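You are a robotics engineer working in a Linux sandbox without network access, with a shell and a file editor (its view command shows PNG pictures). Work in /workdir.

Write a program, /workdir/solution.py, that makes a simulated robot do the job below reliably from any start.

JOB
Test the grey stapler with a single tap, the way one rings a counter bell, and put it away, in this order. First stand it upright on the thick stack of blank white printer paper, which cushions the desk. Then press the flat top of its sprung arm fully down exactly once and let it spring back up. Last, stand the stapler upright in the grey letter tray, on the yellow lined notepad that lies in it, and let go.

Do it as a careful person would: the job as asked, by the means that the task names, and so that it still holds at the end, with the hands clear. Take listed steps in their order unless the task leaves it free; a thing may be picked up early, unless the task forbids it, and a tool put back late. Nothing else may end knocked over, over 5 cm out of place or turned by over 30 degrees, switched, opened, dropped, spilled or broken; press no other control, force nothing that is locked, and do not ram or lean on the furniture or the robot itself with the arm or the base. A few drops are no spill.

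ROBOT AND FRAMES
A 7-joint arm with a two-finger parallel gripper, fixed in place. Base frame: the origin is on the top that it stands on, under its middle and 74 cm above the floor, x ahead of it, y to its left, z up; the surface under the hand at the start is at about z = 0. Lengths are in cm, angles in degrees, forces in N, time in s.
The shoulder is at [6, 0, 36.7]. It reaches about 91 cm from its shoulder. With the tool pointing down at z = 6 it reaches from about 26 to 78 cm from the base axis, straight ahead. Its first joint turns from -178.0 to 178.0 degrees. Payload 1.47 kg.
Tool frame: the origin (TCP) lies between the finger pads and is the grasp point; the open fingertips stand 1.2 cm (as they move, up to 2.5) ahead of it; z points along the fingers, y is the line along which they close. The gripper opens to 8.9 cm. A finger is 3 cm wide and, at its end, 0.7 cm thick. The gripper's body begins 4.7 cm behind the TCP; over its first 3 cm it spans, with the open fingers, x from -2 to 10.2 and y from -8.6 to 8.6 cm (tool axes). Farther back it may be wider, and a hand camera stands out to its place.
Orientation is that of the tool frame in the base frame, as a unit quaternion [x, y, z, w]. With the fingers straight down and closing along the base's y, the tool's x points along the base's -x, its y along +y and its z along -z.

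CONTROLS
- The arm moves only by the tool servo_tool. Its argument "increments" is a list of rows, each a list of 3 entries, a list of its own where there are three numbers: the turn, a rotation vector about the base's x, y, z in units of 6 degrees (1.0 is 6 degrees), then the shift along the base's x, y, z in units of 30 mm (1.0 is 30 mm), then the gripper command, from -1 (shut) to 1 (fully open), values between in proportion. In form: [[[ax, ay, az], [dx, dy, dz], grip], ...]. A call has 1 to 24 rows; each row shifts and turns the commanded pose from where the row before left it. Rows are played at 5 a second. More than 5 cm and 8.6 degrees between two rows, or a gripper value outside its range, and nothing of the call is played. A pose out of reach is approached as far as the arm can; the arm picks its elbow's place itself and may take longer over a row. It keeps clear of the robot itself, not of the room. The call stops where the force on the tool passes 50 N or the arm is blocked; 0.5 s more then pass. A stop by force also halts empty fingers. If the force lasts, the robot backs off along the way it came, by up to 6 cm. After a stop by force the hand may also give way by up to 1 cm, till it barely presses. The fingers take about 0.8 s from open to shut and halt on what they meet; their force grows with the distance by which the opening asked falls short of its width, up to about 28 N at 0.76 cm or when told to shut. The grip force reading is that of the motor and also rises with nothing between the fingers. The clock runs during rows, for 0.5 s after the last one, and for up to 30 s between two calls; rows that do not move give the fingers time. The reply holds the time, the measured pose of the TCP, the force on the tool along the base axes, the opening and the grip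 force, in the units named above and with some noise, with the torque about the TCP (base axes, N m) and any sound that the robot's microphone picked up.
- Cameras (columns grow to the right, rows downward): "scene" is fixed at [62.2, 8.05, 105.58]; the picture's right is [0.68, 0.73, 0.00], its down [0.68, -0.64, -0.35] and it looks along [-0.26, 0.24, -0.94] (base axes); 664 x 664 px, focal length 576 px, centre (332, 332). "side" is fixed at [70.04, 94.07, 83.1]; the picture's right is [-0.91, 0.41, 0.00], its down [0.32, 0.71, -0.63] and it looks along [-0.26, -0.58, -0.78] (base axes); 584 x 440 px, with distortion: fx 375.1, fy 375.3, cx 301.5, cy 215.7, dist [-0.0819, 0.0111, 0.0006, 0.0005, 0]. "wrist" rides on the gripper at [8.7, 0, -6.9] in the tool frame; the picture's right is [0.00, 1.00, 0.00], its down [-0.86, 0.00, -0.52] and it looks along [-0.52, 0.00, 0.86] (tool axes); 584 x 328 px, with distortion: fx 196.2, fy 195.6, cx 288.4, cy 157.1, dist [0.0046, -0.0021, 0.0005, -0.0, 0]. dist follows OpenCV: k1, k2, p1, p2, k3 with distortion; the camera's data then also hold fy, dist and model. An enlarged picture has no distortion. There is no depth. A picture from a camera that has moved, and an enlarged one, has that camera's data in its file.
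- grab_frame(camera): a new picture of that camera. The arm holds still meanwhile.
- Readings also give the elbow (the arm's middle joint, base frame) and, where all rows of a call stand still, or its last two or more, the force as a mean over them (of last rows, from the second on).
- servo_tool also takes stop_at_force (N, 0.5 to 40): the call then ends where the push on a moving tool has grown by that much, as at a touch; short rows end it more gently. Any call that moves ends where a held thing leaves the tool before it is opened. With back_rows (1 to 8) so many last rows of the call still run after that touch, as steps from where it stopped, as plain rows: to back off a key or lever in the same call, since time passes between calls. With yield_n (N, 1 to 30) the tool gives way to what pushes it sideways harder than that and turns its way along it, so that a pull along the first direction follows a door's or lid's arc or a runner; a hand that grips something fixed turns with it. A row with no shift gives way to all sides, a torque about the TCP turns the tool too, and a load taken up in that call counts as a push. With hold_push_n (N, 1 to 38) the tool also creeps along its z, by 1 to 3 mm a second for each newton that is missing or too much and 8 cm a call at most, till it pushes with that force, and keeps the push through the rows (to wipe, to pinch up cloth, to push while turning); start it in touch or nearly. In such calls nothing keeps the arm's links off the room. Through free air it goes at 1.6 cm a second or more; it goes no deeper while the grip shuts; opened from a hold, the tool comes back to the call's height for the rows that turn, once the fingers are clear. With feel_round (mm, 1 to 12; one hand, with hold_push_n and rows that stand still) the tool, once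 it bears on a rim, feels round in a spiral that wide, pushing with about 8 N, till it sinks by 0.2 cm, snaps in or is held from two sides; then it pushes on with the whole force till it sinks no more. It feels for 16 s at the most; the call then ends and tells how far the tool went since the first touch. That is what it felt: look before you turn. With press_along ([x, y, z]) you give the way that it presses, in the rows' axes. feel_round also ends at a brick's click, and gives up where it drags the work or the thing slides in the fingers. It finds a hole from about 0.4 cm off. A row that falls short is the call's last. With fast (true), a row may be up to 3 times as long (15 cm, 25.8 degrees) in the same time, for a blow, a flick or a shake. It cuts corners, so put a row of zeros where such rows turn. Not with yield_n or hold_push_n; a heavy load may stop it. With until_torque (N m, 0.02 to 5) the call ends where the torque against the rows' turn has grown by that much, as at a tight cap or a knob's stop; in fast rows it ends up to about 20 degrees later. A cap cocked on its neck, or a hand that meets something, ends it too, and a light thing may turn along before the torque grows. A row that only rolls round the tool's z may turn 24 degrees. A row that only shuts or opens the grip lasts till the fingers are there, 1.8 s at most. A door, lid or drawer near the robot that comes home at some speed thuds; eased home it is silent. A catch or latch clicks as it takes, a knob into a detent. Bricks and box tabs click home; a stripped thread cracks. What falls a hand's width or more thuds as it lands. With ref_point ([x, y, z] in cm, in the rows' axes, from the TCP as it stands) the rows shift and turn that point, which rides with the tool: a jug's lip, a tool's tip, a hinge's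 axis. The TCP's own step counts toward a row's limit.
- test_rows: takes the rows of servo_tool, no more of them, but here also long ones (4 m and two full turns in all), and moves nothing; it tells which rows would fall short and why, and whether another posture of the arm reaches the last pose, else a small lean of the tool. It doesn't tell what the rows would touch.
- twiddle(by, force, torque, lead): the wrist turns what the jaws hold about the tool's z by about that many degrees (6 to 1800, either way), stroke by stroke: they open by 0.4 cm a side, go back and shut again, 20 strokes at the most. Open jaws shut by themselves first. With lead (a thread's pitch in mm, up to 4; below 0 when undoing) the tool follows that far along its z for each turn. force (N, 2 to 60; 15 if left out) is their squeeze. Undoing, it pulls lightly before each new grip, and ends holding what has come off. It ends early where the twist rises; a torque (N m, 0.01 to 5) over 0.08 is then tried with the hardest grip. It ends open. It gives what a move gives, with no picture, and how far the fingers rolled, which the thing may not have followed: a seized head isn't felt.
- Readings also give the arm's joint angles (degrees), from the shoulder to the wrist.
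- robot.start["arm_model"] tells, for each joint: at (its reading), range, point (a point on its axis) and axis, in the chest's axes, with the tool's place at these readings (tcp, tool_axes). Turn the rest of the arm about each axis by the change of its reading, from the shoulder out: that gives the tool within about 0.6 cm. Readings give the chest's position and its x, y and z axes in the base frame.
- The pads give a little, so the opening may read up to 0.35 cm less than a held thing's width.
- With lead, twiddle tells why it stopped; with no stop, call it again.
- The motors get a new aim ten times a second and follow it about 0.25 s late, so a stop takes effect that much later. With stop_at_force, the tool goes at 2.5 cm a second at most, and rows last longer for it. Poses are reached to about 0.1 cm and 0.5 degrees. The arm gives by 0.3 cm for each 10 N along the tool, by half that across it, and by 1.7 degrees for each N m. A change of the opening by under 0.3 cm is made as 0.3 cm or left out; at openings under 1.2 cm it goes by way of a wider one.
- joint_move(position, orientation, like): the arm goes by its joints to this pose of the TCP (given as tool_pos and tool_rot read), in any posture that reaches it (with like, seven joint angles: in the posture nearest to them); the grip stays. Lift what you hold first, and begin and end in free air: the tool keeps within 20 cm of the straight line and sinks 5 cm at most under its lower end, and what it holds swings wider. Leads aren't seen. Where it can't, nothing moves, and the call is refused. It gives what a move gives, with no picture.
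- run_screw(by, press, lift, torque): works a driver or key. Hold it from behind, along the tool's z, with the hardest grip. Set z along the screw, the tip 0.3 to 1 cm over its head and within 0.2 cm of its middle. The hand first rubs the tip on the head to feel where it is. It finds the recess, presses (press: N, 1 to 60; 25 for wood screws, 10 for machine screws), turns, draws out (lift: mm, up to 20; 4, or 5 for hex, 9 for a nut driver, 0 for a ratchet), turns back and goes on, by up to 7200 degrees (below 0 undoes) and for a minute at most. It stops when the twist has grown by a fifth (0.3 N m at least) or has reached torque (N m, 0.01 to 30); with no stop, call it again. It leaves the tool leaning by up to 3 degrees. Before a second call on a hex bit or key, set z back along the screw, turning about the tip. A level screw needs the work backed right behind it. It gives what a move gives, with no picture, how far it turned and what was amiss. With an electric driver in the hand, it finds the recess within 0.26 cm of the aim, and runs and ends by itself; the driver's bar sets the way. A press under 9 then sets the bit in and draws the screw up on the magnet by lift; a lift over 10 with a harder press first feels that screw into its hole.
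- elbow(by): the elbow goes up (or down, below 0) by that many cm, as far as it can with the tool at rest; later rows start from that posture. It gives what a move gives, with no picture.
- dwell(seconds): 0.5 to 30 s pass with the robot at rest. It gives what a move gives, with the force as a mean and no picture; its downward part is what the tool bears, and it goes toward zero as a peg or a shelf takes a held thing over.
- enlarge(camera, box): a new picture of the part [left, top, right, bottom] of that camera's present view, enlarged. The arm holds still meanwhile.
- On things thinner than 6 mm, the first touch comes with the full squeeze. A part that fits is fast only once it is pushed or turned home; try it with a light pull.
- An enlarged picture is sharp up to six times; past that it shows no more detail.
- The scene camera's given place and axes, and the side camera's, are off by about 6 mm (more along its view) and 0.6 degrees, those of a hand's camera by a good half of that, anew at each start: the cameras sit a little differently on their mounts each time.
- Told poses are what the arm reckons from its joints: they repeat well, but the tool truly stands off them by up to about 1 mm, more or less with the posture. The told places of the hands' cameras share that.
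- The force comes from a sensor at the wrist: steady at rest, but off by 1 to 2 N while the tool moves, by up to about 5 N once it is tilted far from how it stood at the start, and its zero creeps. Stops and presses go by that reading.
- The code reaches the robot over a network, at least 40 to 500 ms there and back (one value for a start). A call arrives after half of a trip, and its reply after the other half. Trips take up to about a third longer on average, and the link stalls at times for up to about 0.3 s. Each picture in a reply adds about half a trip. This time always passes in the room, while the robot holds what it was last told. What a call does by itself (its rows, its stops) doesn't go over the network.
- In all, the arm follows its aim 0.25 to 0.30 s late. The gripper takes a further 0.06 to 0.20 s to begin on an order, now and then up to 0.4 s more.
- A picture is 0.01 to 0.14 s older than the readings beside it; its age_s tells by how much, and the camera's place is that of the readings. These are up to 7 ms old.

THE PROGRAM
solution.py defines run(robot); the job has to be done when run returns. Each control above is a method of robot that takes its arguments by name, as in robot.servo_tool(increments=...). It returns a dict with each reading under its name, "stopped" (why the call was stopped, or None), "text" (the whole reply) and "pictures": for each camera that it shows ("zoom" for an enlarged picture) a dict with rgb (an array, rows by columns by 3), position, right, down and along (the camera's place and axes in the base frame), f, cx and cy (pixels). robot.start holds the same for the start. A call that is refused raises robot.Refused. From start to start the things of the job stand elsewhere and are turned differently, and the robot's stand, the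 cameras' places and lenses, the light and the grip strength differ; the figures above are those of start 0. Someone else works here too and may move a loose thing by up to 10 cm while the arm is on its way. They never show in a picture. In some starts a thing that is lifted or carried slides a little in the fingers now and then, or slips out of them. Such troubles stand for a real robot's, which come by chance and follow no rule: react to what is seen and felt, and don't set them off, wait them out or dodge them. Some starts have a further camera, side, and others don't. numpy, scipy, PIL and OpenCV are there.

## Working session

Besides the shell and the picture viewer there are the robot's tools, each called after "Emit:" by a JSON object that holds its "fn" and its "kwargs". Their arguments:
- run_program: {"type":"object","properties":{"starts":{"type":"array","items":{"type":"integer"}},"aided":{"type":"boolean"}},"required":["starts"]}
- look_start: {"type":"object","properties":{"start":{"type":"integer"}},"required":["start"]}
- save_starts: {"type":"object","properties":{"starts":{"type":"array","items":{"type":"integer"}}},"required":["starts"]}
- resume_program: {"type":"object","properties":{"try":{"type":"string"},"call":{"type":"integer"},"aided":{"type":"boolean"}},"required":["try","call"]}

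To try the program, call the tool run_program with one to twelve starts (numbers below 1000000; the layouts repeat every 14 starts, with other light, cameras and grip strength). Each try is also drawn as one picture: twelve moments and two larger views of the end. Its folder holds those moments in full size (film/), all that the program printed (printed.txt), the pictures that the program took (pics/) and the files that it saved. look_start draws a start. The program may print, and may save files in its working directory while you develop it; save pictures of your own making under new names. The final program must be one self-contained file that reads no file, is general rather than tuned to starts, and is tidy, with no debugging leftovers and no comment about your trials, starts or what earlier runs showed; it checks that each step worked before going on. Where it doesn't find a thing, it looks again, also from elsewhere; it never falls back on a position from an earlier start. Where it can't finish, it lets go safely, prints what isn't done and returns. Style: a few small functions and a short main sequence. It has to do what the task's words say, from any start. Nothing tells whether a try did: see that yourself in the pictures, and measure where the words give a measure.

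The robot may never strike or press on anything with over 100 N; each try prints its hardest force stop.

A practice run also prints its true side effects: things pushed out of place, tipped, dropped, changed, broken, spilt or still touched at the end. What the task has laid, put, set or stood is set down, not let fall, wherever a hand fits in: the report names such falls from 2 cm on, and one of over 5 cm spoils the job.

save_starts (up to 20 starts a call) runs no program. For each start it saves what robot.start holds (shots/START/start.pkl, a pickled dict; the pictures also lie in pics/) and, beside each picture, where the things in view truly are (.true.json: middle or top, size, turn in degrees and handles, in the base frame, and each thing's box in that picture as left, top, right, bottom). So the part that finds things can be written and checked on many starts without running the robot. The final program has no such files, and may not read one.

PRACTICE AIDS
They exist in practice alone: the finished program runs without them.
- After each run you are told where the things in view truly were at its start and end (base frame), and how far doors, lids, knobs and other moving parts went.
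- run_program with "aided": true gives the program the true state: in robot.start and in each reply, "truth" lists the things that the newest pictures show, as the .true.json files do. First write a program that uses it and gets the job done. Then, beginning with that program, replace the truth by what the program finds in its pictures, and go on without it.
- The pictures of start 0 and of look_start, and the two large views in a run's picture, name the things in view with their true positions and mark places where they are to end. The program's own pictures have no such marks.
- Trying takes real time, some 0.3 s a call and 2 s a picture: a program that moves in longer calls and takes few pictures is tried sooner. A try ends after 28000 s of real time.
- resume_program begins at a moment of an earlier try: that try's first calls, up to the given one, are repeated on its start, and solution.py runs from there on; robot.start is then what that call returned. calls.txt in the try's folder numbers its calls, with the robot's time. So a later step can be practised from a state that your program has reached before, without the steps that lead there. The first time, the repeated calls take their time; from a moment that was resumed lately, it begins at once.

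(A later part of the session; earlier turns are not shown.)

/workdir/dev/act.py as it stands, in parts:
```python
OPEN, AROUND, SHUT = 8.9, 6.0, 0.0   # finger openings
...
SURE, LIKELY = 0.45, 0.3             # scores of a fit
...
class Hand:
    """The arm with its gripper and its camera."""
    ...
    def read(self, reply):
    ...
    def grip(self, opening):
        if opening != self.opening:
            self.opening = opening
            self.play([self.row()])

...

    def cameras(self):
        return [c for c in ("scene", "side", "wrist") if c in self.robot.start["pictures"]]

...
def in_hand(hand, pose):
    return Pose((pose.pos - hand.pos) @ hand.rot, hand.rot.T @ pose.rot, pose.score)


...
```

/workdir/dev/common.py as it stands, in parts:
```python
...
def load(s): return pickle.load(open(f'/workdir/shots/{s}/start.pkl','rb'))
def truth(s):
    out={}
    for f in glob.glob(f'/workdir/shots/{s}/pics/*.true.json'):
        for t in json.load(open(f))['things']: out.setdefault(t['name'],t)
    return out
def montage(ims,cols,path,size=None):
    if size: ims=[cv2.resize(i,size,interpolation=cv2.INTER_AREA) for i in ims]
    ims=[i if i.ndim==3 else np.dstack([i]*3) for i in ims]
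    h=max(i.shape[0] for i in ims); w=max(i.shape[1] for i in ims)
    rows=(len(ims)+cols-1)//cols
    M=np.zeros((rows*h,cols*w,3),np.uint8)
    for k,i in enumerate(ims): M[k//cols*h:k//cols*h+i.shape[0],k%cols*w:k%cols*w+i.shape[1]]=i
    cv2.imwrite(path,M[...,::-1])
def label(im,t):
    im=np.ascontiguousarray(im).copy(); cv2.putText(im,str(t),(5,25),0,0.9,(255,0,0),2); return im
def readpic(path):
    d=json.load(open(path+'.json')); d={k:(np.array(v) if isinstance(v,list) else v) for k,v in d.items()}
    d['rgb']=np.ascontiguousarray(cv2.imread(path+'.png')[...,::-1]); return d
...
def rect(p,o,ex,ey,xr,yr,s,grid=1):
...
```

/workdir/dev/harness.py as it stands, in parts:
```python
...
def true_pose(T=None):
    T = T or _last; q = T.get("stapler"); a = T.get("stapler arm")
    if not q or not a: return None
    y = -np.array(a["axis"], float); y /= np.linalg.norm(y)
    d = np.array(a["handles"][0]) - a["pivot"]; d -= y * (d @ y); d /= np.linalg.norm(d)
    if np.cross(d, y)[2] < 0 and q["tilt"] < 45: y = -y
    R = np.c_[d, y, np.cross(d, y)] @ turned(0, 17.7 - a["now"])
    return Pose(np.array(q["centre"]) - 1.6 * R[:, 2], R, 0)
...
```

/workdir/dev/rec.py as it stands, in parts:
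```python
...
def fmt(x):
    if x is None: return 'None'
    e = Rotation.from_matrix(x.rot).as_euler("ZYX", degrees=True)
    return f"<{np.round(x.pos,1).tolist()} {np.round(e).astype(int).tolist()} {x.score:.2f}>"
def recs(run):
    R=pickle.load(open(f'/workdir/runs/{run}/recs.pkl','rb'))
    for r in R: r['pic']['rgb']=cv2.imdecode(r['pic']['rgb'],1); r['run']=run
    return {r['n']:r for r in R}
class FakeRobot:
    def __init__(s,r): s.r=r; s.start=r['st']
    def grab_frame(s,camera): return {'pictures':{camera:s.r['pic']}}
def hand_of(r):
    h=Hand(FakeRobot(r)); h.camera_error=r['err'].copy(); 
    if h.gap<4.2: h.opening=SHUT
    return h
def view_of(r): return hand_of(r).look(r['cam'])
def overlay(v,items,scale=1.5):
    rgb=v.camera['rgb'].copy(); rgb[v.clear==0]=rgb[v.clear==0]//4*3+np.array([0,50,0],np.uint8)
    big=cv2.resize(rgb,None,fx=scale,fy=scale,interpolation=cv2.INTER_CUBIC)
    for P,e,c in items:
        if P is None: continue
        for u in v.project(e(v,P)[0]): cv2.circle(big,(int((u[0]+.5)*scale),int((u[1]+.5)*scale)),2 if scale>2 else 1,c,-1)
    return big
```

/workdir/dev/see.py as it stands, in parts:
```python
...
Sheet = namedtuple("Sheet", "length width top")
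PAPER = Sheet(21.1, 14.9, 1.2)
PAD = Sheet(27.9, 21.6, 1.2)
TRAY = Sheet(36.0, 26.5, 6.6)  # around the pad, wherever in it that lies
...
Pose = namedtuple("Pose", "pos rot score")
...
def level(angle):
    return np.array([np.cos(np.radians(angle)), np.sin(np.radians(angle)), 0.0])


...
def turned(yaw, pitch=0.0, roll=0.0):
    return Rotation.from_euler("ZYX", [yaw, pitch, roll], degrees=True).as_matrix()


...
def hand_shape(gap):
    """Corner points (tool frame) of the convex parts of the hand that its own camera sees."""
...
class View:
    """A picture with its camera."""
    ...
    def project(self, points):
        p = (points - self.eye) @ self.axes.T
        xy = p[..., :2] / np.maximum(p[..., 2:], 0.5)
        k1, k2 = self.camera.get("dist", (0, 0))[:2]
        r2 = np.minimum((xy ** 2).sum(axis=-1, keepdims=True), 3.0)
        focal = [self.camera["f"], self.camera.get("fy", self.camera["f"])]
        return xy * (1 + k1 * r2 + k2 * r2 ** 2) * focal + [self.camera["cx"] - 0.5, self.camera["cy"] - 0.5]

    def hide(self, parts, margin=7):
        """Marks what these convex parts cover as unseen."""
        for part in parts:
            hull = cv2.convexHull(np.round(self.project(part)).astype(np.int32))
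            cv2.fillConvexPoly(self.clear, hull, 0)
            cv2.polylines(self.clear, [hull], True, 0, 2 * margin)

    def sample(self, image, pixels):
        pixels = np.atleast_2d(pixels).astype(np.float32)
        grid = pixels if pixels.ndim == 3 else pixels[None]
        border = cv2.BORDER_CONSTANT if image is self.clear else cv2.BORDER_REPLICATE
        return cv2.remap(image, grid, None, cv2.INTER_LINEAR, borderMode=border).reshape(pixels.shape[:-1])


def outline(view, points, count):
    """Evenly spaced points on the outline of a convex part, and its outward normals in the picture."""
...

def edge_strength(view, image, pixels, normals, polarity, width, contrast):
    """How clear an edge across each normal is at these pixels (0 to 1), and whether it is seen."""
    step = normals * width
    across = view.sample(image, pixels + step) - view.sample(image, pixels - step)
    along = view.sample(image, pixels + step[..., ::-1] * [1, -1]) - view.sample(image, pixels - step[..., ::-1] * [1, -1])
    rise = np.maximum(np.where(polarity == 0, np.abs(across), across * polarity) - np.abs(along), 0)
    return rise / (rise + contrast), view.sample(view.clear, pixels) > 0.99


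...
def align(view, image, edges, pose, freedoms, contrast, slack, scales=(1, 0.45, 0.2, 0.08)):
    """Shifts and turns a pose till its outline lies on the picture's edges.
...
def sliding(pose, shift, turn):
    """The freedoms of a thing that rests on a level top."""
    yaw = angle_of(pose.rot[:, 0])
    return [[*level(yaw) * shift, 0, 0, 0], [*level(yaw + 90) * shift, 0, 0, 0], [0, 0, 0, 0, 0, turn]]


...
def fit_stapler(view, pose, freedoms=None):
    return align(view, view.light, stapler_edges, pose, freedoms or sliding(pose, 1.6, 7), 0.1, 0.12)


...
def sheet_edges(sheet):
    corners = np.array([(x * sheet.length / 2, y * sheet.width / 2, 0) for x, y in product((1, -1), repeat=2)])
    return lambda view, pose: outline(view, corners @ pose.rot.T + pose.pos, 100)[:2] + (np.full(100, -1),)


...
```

View /tmp/m.png

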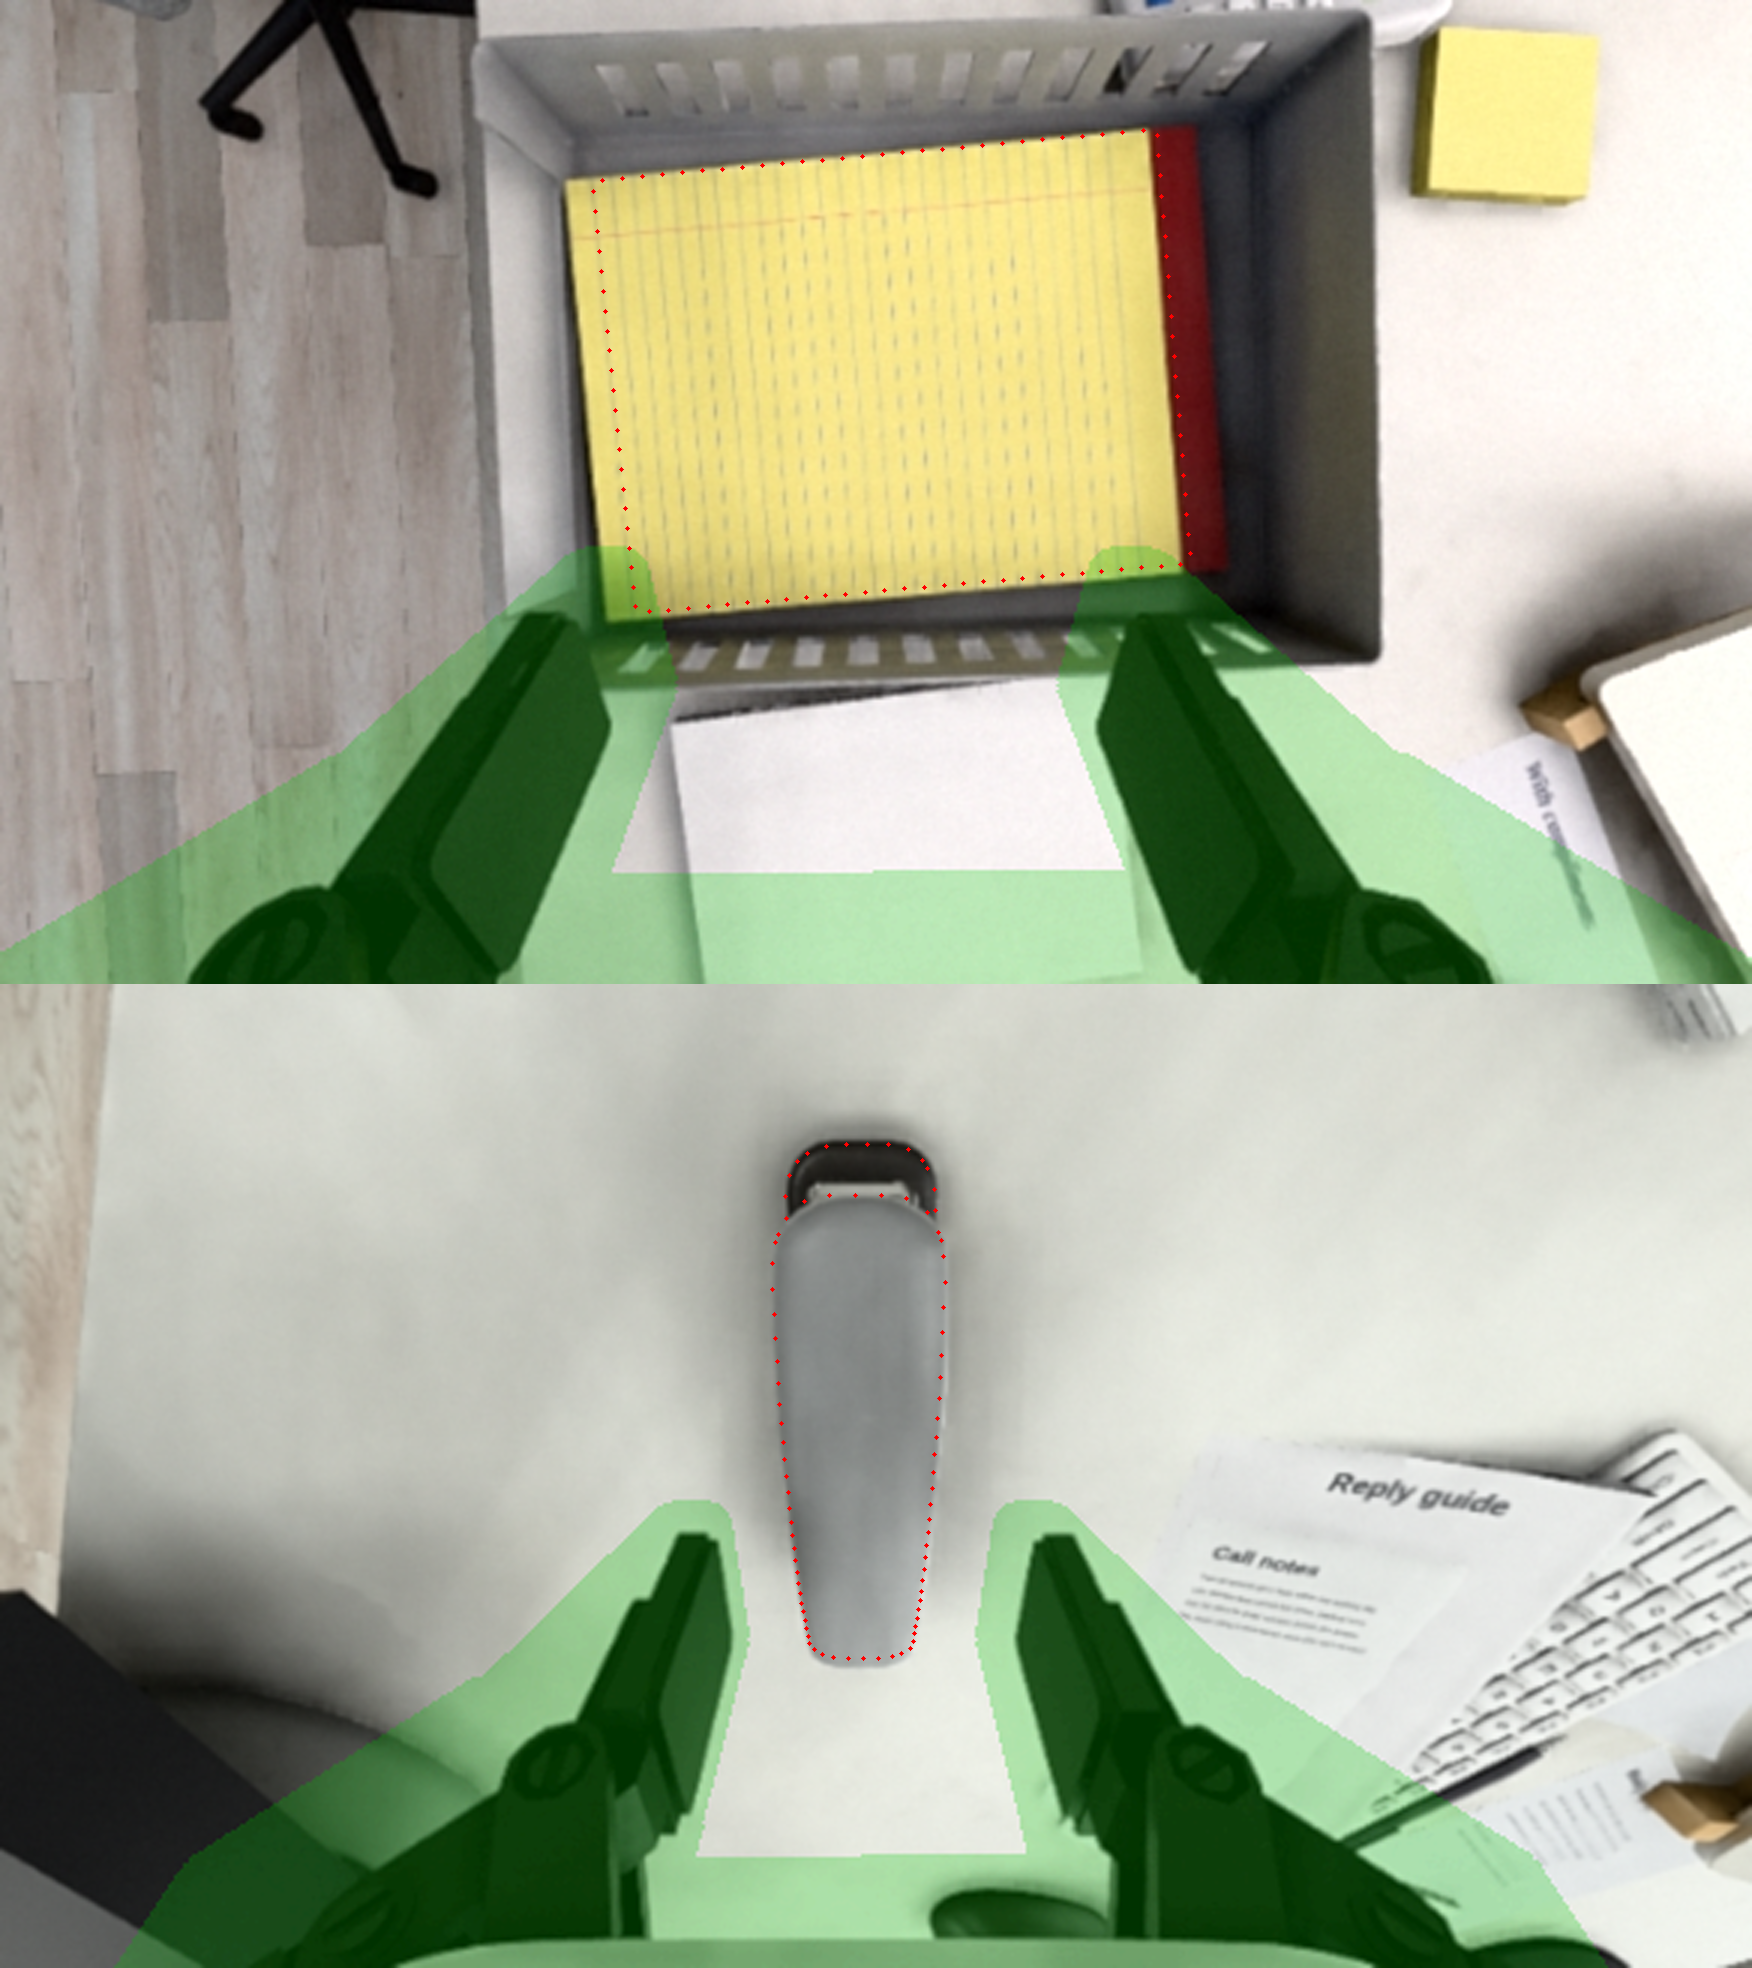

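```bash
cd /workdir/dev; python3 - <<'E'
from rec import *
S=set()
for s in range(60):
    t=truth(s)
    for k in ('notepad','printer paper stack','stapler','letter tray'):
        if k in t: S.add((k,tuple(t[k]['size'])))
print(S)
ims=[]
for run,n in (('009_start1',5),('009_start3',5),('009_start4',5)):
    r=recs(run)[n]; t=r['truth']['notepad']; print(t, r['truth']['letter tray'])
    c=np.array([*t['centre'][:2],1.2]); y=t['yaw']
    ims.append(rect(r['pic'],c,level(y+90),level(y+180),(-20,20),(-15,15),20,2))
montage(ims,2,'/tmp/m.png')
E
```

```text
{('stapler', (15.0, 3.8, 3.2)), ('letter tray', (24.0, 33.0)), ('printer paper stack', (14.9, 21.1, 1.2))}
{'name': 'notepad', 'centre': [59.4, 53.8, 0.8], 'size': [21.0, 29.7, 0.8], 'yaw': -132.0, 'tilt': 0, 'foot_top_z': [0.4, 1.2]} {'name': 'letter tray', 'centre': [60.1, 53.0, 3.3], 'size': [25.5, 34.5, 6.5], 'yaw': -135.0, 'tilt': 0, 'foot_top_z': [0.0, 6.5]}
{'name': 'notepad', 'centre': [66.5, 53.8, 0.8], 'size': [21.0, 29.7, 0.8], 'yaw': -132.0, 'tilt': 0, 'foot_top_z': [0.4, 1.2]} {'name': 'letter tray', 'centre': [67.2, 53.0, 3.3], 'size': [25.5, 34.5, 6.5], 'yaw': -135.0, 'tilt': 0, 'foot_top_z': [0.0, 6.5]}
{'name': 'notepad', 'centre': [66.5, 53.8, 0.8], 'size': [21.0, 29.7, 0.8], 'yaw': -132.0, 'tilt': 0, 'foot_top_z': [0.4, 1.2]} {'name': 'letter tray', 'centre': [67.2, 53.0, 3.3], 'size': [25.5, 34.5, 6.5], 'yaw': -135.0, 'tilt': 0, 'foot_top_z': [0.0, 6.5]}
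```

View /tmp/m.png

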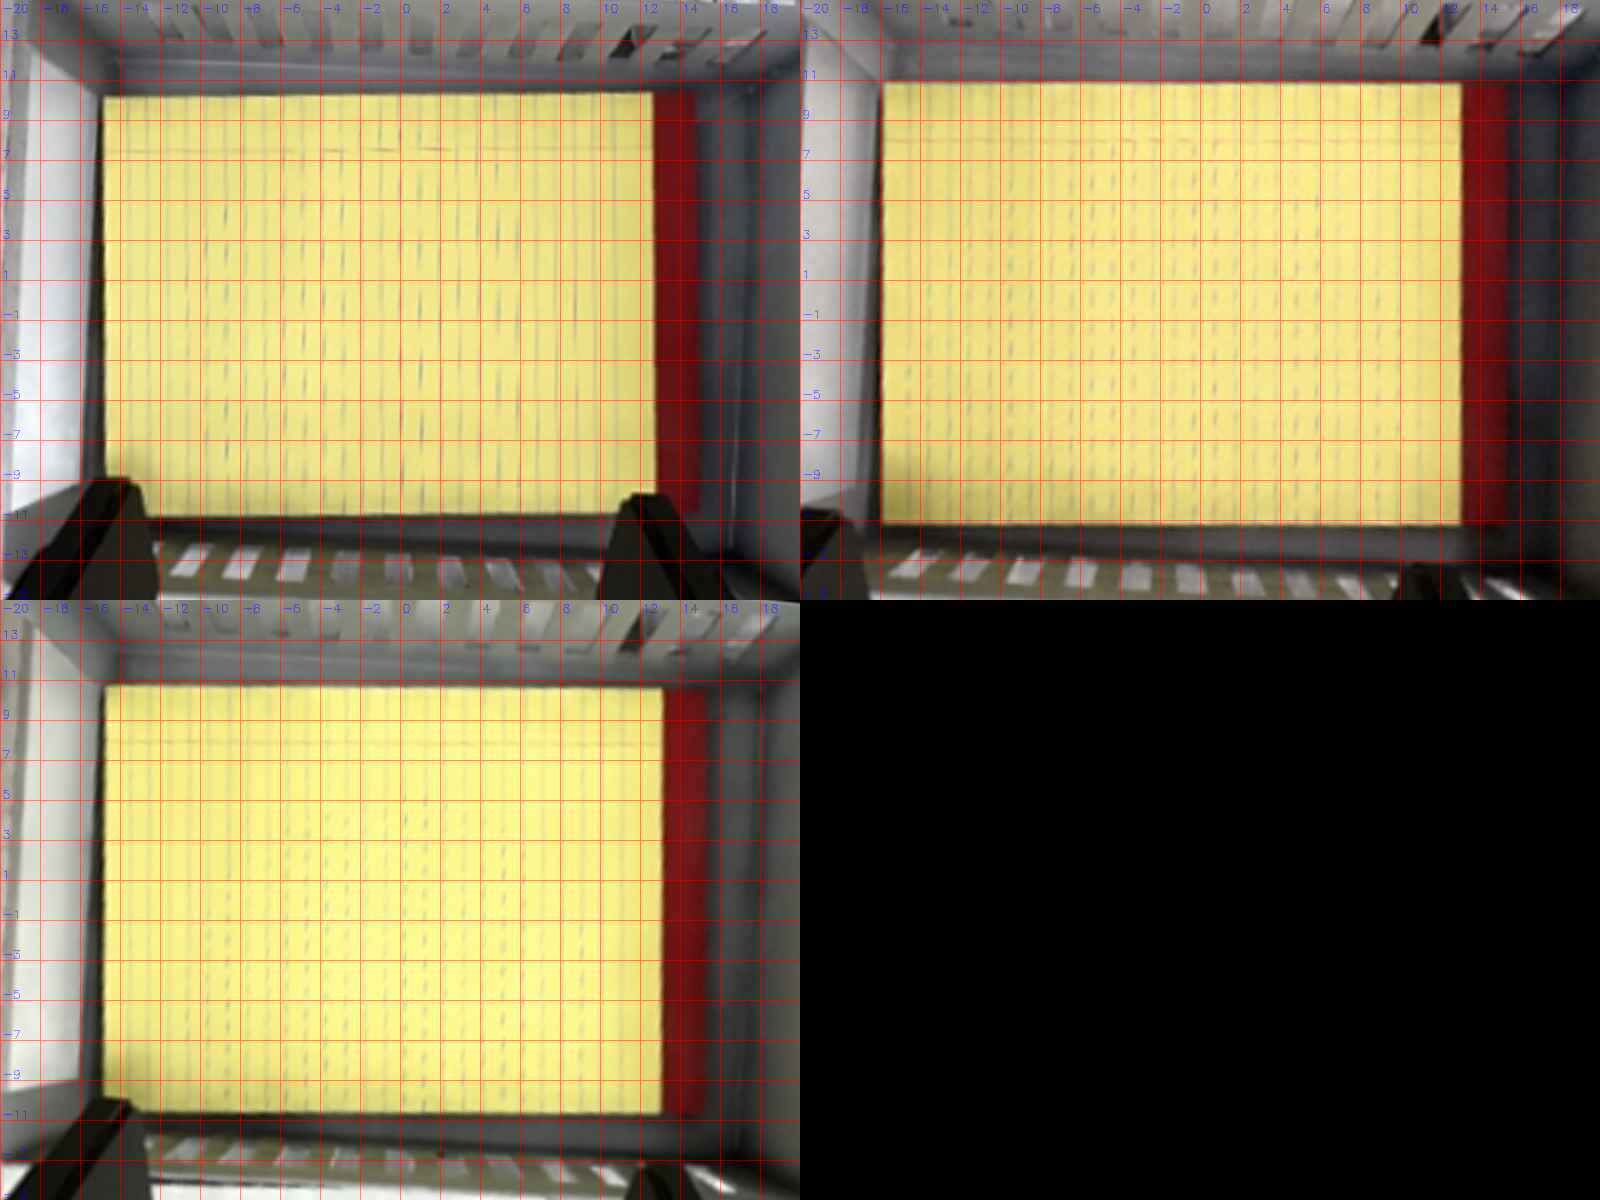

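```bash
cd /workdir/dev; python3 - <<'E'
from rec import *
ims=[];acc=[]
for s in range(60):
    st=load(s); p=st['pictures']['wrist']; R=Rotation.from_quat(st['tool_rot']).as_matrix(); o=np.array(st['tool_pos'])
    if s<12: print(s,np.round((p['position']-o)@R,2),np.round(p['along']@R,2),round(p['f'],1),p['rgb'].shape,st['finger_gap'])
    if s<12: ims.append(label(rect(p,o+R@[1.5,0,0],R[:,1],R[:,2],(-10,10),(-6,4),30,1),s))
montage(ims,3,'/tmp/m.png')
E
```

```text
0 [ 8.68 -0.05 -7.04] [-0.52  0.    0.86] 196.2 (328, 584, 3) 8.88
1 [ 8.71 -0.04 -7.07] [-0.52 -0.    0.86] 196.2 (328, 584, 3) 8.89
2 [ 8.64 -0.05 -7.02] [-0.52 -0.    0.86] 196.2 (328, 584, 3) 8.88
3 [ 8.73 -0.06 -7.04] [-0.52 -0.    0.86] 196.2 (328, 584, 3) 8.88
4 [ 8.59 -0.01 -7.08] [-0.52 -0.    0.86] 196.2 (328, 584, 3) 8.87
5 [ 8.72 -0.07 -7.08] [-0.52  0.    0.86] 196.2 (328, 584, 3) 8.88
6 [ 8.72  0.   -7.02] [-0.52 -0.    0.86] 196.2 (328, 584, 3) 8.87
7 [ 8.85  0.05 -7.  ] [-0.52 -0.    0.86] 196.2 (328, 584, 3) 8.89
8 [ 8.72 -0.04 -7.09] [-0.52  0.    0.86] 196.2 (328, 584, 3) 8.87
9 [ 8.6  -0.04 -7.08] [-0.52 -0.    0.86] 196.2 (328, 584, 3) 8.87
10 [ 8.7  -0.05 -7.04] [-0.52  0.    0.86] 196.2 (328, 584, 3) 8.88
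11 [ 8.75  0.03 -7.09] [-0.52  0.    0.86] 196.2 (328, 584, 3) 8.88
```

View /tmp/m.png

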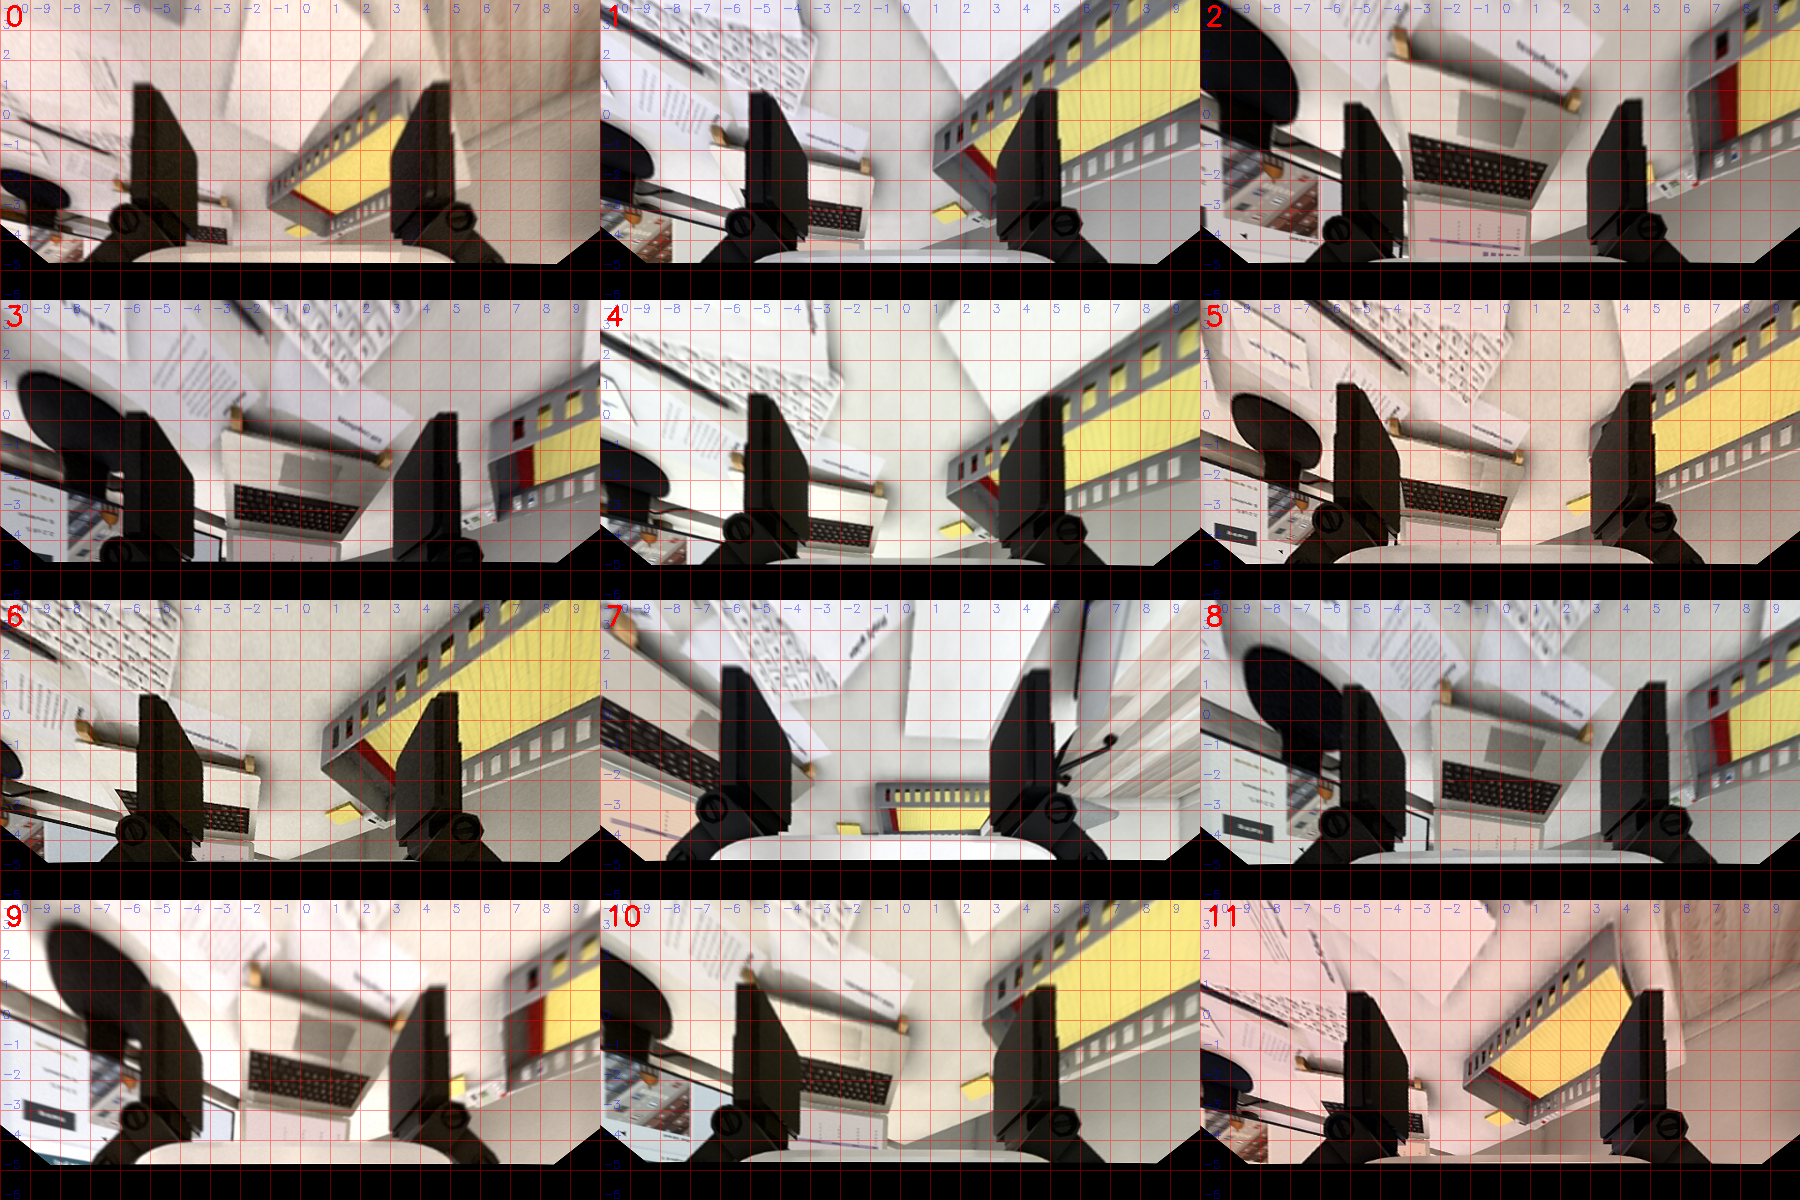

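```bash
cd /workdir/dev; cat > t3.py <<'E'
from rec import *
from scipy.optimize import minimize
def mk(hx,y0,y1,zt):
    def fingertip_edges(view,pose):
        parts=[outline(view,np.array(list(product((hx,-hx),(s*y0,s*y1),(zt,zt-5))))@pose.rot.T+pose.pos,90) for s in (1,-1)]
        P,N=(np.vstack([p[k] for p in parts]) for k in (0,1))
        tip=(P-pose.pos)@pose.rot[:,2]>zt-1.4
        return P[tip],N[tip],np.ones(tip.sum())
    return fingertip_edges
D=[]
for s in range(60):
    st=load(s); R=Rotation.from_quat(st['tool_rot']).as_matrix(); o=np.array(st['tool_pos'])
    D.append((View(st['pictures']['wrist']),Pose(o,R,0)))
def fit(par):
    e=mk(*par); out=[]
    for v,p in D:
        f=align(v,v.light,e,p,np.eye(6)[:3]*1.4,0.3,0.03,(1,.5,.25,.1,.04))
        out.append([*((f.pos-p.pos)@p.rot),f.score])
    return np.array(out)
if __name__=='__main__':
  for par in ((1.5,4.45,5.15,1.1),(1.2,4.45,5.15,1.1),(1.0,4.45,5.1,1.1),(1.5,4.45,5.05,1.1),(1.5,4.45,5.25,1.1)):
    o=fit(par); print(par,np.round(o.mean(0),2),np.round(o.std(0),2),o[:,3].min().round(2))
E
python3 t3.py; python3 - <<'E'
import sys; sys.path.insert(0,'/workdir/dev')
from t3 import *
e=mk(1.5,4.45,5.15,1.1); ims=[]
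for s in (0,3,7,9):
    v,p=D[s]; f=align(v,v.light,e,p,np.eye(6)[:3]*1.4,0.3,0.03,(1,.5,.25,.1,.04))
    v.camera=dict(v.camera,rgb=np.clip(255*(v.camera['rgb']/255)**.5,0,255).astype(np.uint8))
    ims.append(overlay(v,[(f,e,(255,0,0))],4)[600:1300,500:1800])
montage(ims,2,'/tmp/m.png',(975,525))
E
```

```text
(1.5, 4.45, 5.15, 1.1) [ 0.12 -0.04 -0.24  0.73] [0.31 0.23 0.38 0.07] 0.52
(1.2, 4.45, 5.15, 1.1) [ 0.31 -0.03 -0.21  0.66] [0.34 0.23 0.39 0.06] 0.41
(1.0, 4.45, 5.1, 1.1) [ 0.61 -0.04 -0.24  0.43] [0.36 0.22 0.39 0.01] 0.39
(1.5, 4.45, 5.05, 1.1) [ 0.2  -0.04 -0.27  0.72] [0.31 0.22 0.38 0.07] 0.51
(1.5, 4.45, 5.25, 1.1) [ 0.02 -0.04 -0.2   0.72] [0.32 0.23 0.39 0.07] 0.5
```

View /tmp/m.png

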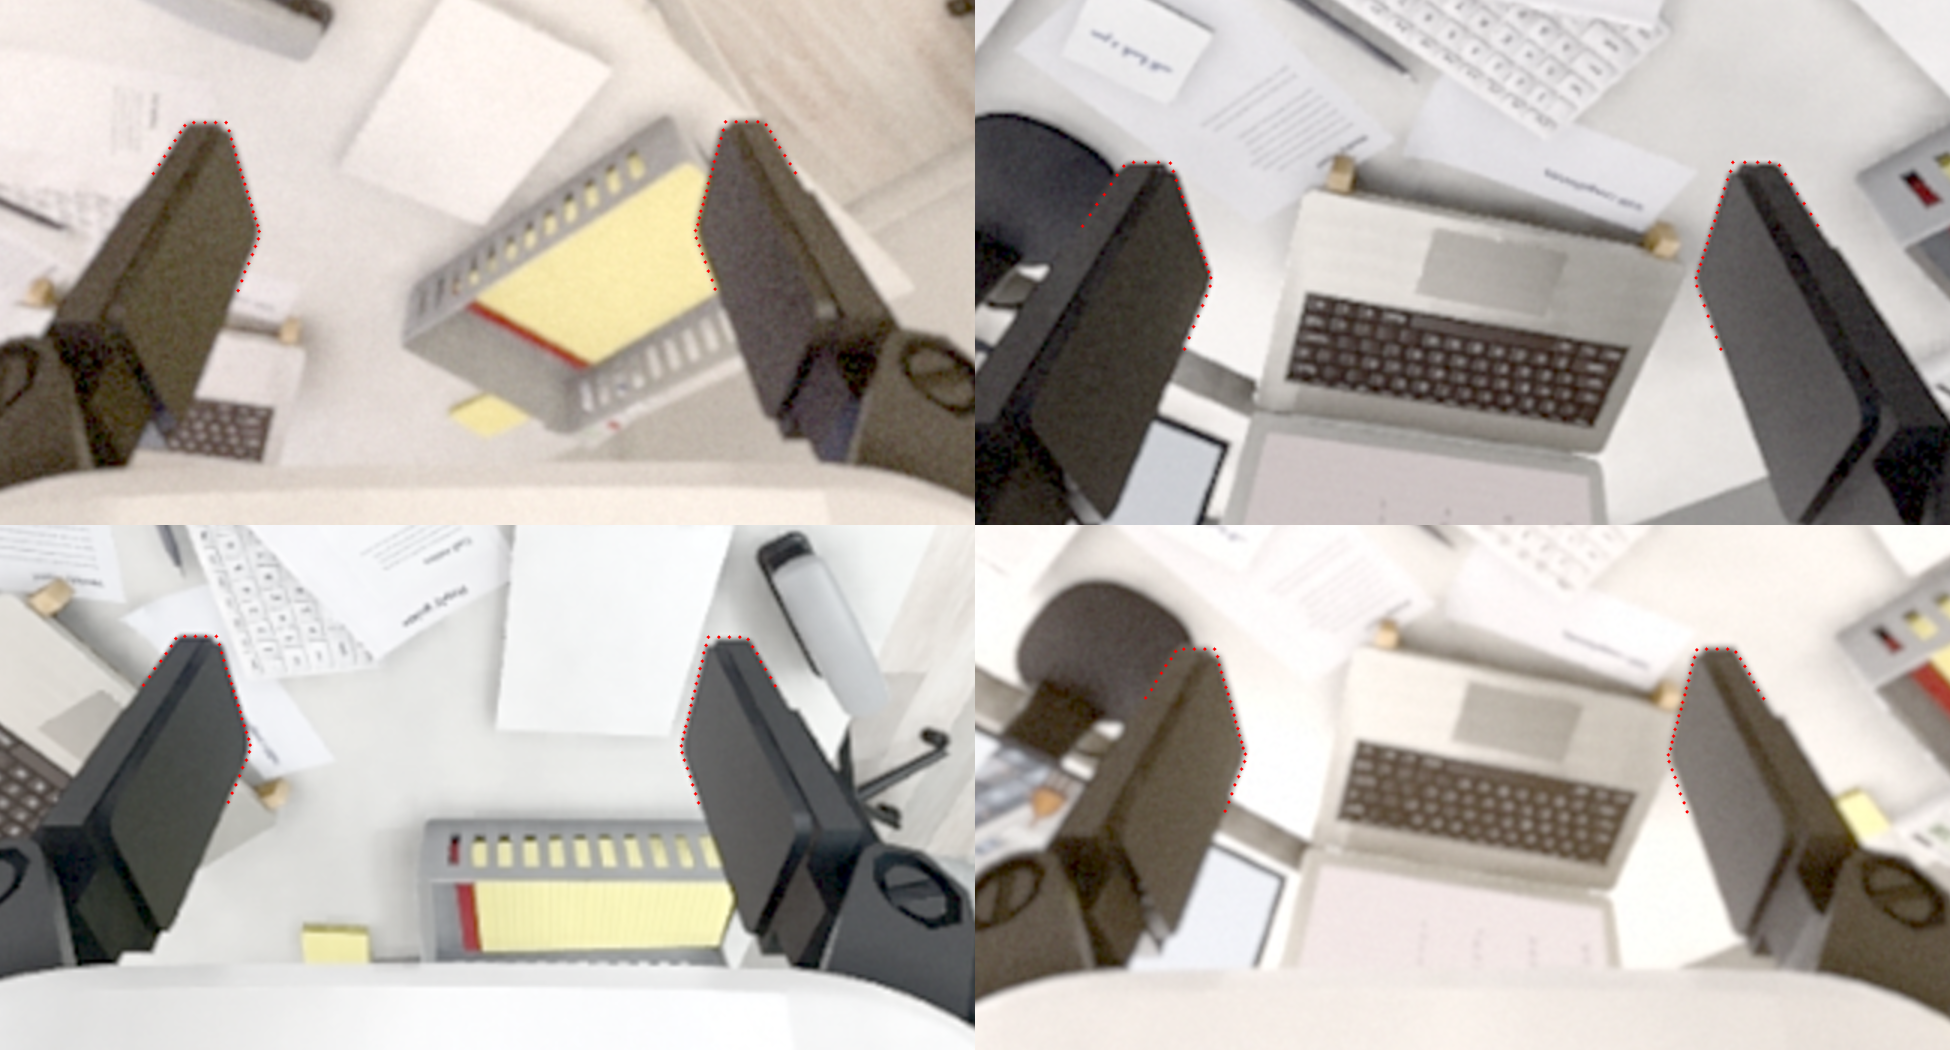

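```bash
cd /workdir/dev; cat > t4.py <<'E'
from t3 import *
o=fit((1.5,4.45,5.15,1.1)); rows=[]
for s in range(60):
    v,p=D[s]; t=truth(s)['printer paper stack']
    v.hide([q@p.rot.T+p.pos+p.rot@o[s,:3] for q in hand_shape(8.9)])
    T=Pose(np.array([*t['centre'][:2],1.2]),turned(t['yaw']+90),0)
    f=align(v,v.light,sheet_edges(PAPER),T._replace(pos=T.pos+p.rot@o[s,:3]),sliding(T,1,2)+[[*v.axes[2]*1.5,0,0,0]],0.04,0.1,(1,.6,.3,.15,.07))
    seen=v.sample(v.clear,v.project(sheet_edges(PAPER)(v,f)[0])).mean()
    if f.score>.7 and seen>.85: rows.append([s,*((f.pos-T.pos)@p.rot),*o[s,:3]])
rows=np.array(rows); np.set_printoptions(precision=2,suppress=True)
print(len(rows)); print('paper',rows[:,1:4].mean(0),rows[:,1:4].std(0)); d=rows[:,1:4]-rows[:,4:]; print('diff',d.mean(0),d.std(0))
print(o[[1,3,4,7]])
E
python3 t4.py
```

```text
41
paper [ 0.12 -0.   -0.21] [0.4  0.3  0.34]
diff [-0.    0.02  0.03] [0.17 0.2  0.18]
[[-0.02  0.1  -0.09  0.74]
 [ 0.5  -0.28 -1.31  0.76]
 [ 0.13  0.16 -0.41  0.71]
 [ 0.42 -0.47  0.17  0.79]]
```

```bash
cd /workdir/dev; python3 - <<'E'
s=open('see.py').read()
s=s.replace('PAD = Sheet(27.9, 21.6, 1.2)','PAD = Sheet(27.5, 21.0, 1.2)')
s=s.replace('''def edge_strength(''','''def fingertip_edges(view, tool):
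    """The outline of the tips of the open fingers."""
    boxes = [np.array(list(product((1.5, -1.5), (side * 4.45, side * 5.15), (1.1, -3.9)))) for side in (1, -1)]
    parts = [outline(view, box @ tool.rot.T + tool.pos, 90) for box in boxes]
    points, normals = (np.vstack([part[k] for part in parts]) for k in (0, 1))
    tips = (points - tool.pos) @ tool.rot[:, 2] > -0.3
    return points[tips], normals[tips], np.ones(tips.sum())


def edge_strength(''')
open('see.py','w').write(s)
s=open('act.py').read()
s=s.replace('''    def cameras(self):''','''    def calibrate(self):
        """Finds how far the hand's camera is off its given place, from where it shows the open fingertips."""
        self.grip(OPEN)
        view = View(self.robot.grab_frame(camera="wrist")["pictures"]["wrist"])
        seen = align(view, view.light, fingertip_edges, Pose(self.pos, self.rot, 0), 1.8 * np.eye(6)[:3], 0.3, 0.03,
                     (1, 0.5, 0.25, 0.1, 0.04))
        if seen.score > LIKELY:
            self.camera_error = (seen.pos - self.pos) @ self.rot

    def cameras(self):''')
open('act.py','w').write(s)
s=open('rec.py').read()
s=s.replace("r['run']=run","r['run']=run\n    d=R[0]; d=dict(d,pic=readpic(f'/workdir/runs/{run}/pics/000_wrist')); h=Hand(FakeRobot(d)); h.calibrate()\n    for r in R: r['err']=h.camera_error")
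open('rec.py','w').write(s)
E
cat > t5.py <<'E'
from rec import *
ims=[]
for run,ns in (('009_start1',(18,20,22,24,26,36,54)),('009_start4',(18,))):
    R=recs(run)
    for n in ns:
        r=R[n]; v=view_of(r); t=true_pose(r['truth']); h=hand_of(r)
        f=fit_stapler(v,t,list(np.diag([.5,.5,.5,0,0,2])[[0,1,2,5]]))
        print(run,n,np.round(r['err'],2),fmt(in_hand(h,t)),fmt(in_hand(h,f)))
        ims.append(label(overlay(v,[(t,stapler_edges,(0,0,255)),(f,stapler_edges,(255,0,0))],3)[100:,630:1110],n))
montage(ims,4,'/tmp/m.png')
E
python3 t5.py
```

```text
009_start1 18 [-0.02  0.1  -0.07] <[0.1, 0.2, 9.8] [1, 0, 180] 0.00> <[-0.0, 0.2, 9.8] [1, 0, 180] 0.69>
009_start1 20 [-0.02  0.1  -0.07] <[0.1, 0.2, 4.1] [1, 0, -180] 0.00> <[-0.0, 0.2, 4.3] [0, 0, -180] 0.56>
009_start1 22 [-0.02  0.1  -0.07] <[0.0, 0.1, 4.0] [0, -1, 179] 0.00> <[-0.1, 0.1, 4.3] [0, -1, 179] 0.51>
009_start1 24 [-0.02  0.1  -0.07] <[0.1, 0.1, 4.1] [0, 0, 179] 0.00> <[-0.1, 0.1, 4.2] [0, 0, 179] 0.61>
009_start1 26 [-0.02  0.1  -0.07] <[0.4, 0.1, 4.3] [0, 3, 180] 0.00> <[0.1, -0.1, 4.3] [0, 3, 180] 0.62>
009_start1 36 [-0.02  0.1  -0.07] <[0.5, -0.0, 4.6] [0, 4, 180] 0.00> <[0.3, -0.1, 5.0] [-1, 4, 180] 0.38>
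009_start1 54 [-0.02  0.1  -0.07] <[0.8, 0.1, 5.7] [0, 9, 180] 0.00> <[0.5, 0.1, 5.9] [0, 9, 180] 0.40>
009_start4 18 [ 0.16  0.16 -0.4 ] <[0.3, -0.1, 9.7] [1, 0, 180] 0.00> <[0.1, -0.2, 9.8] [1, 0, 180] 0.66>
```

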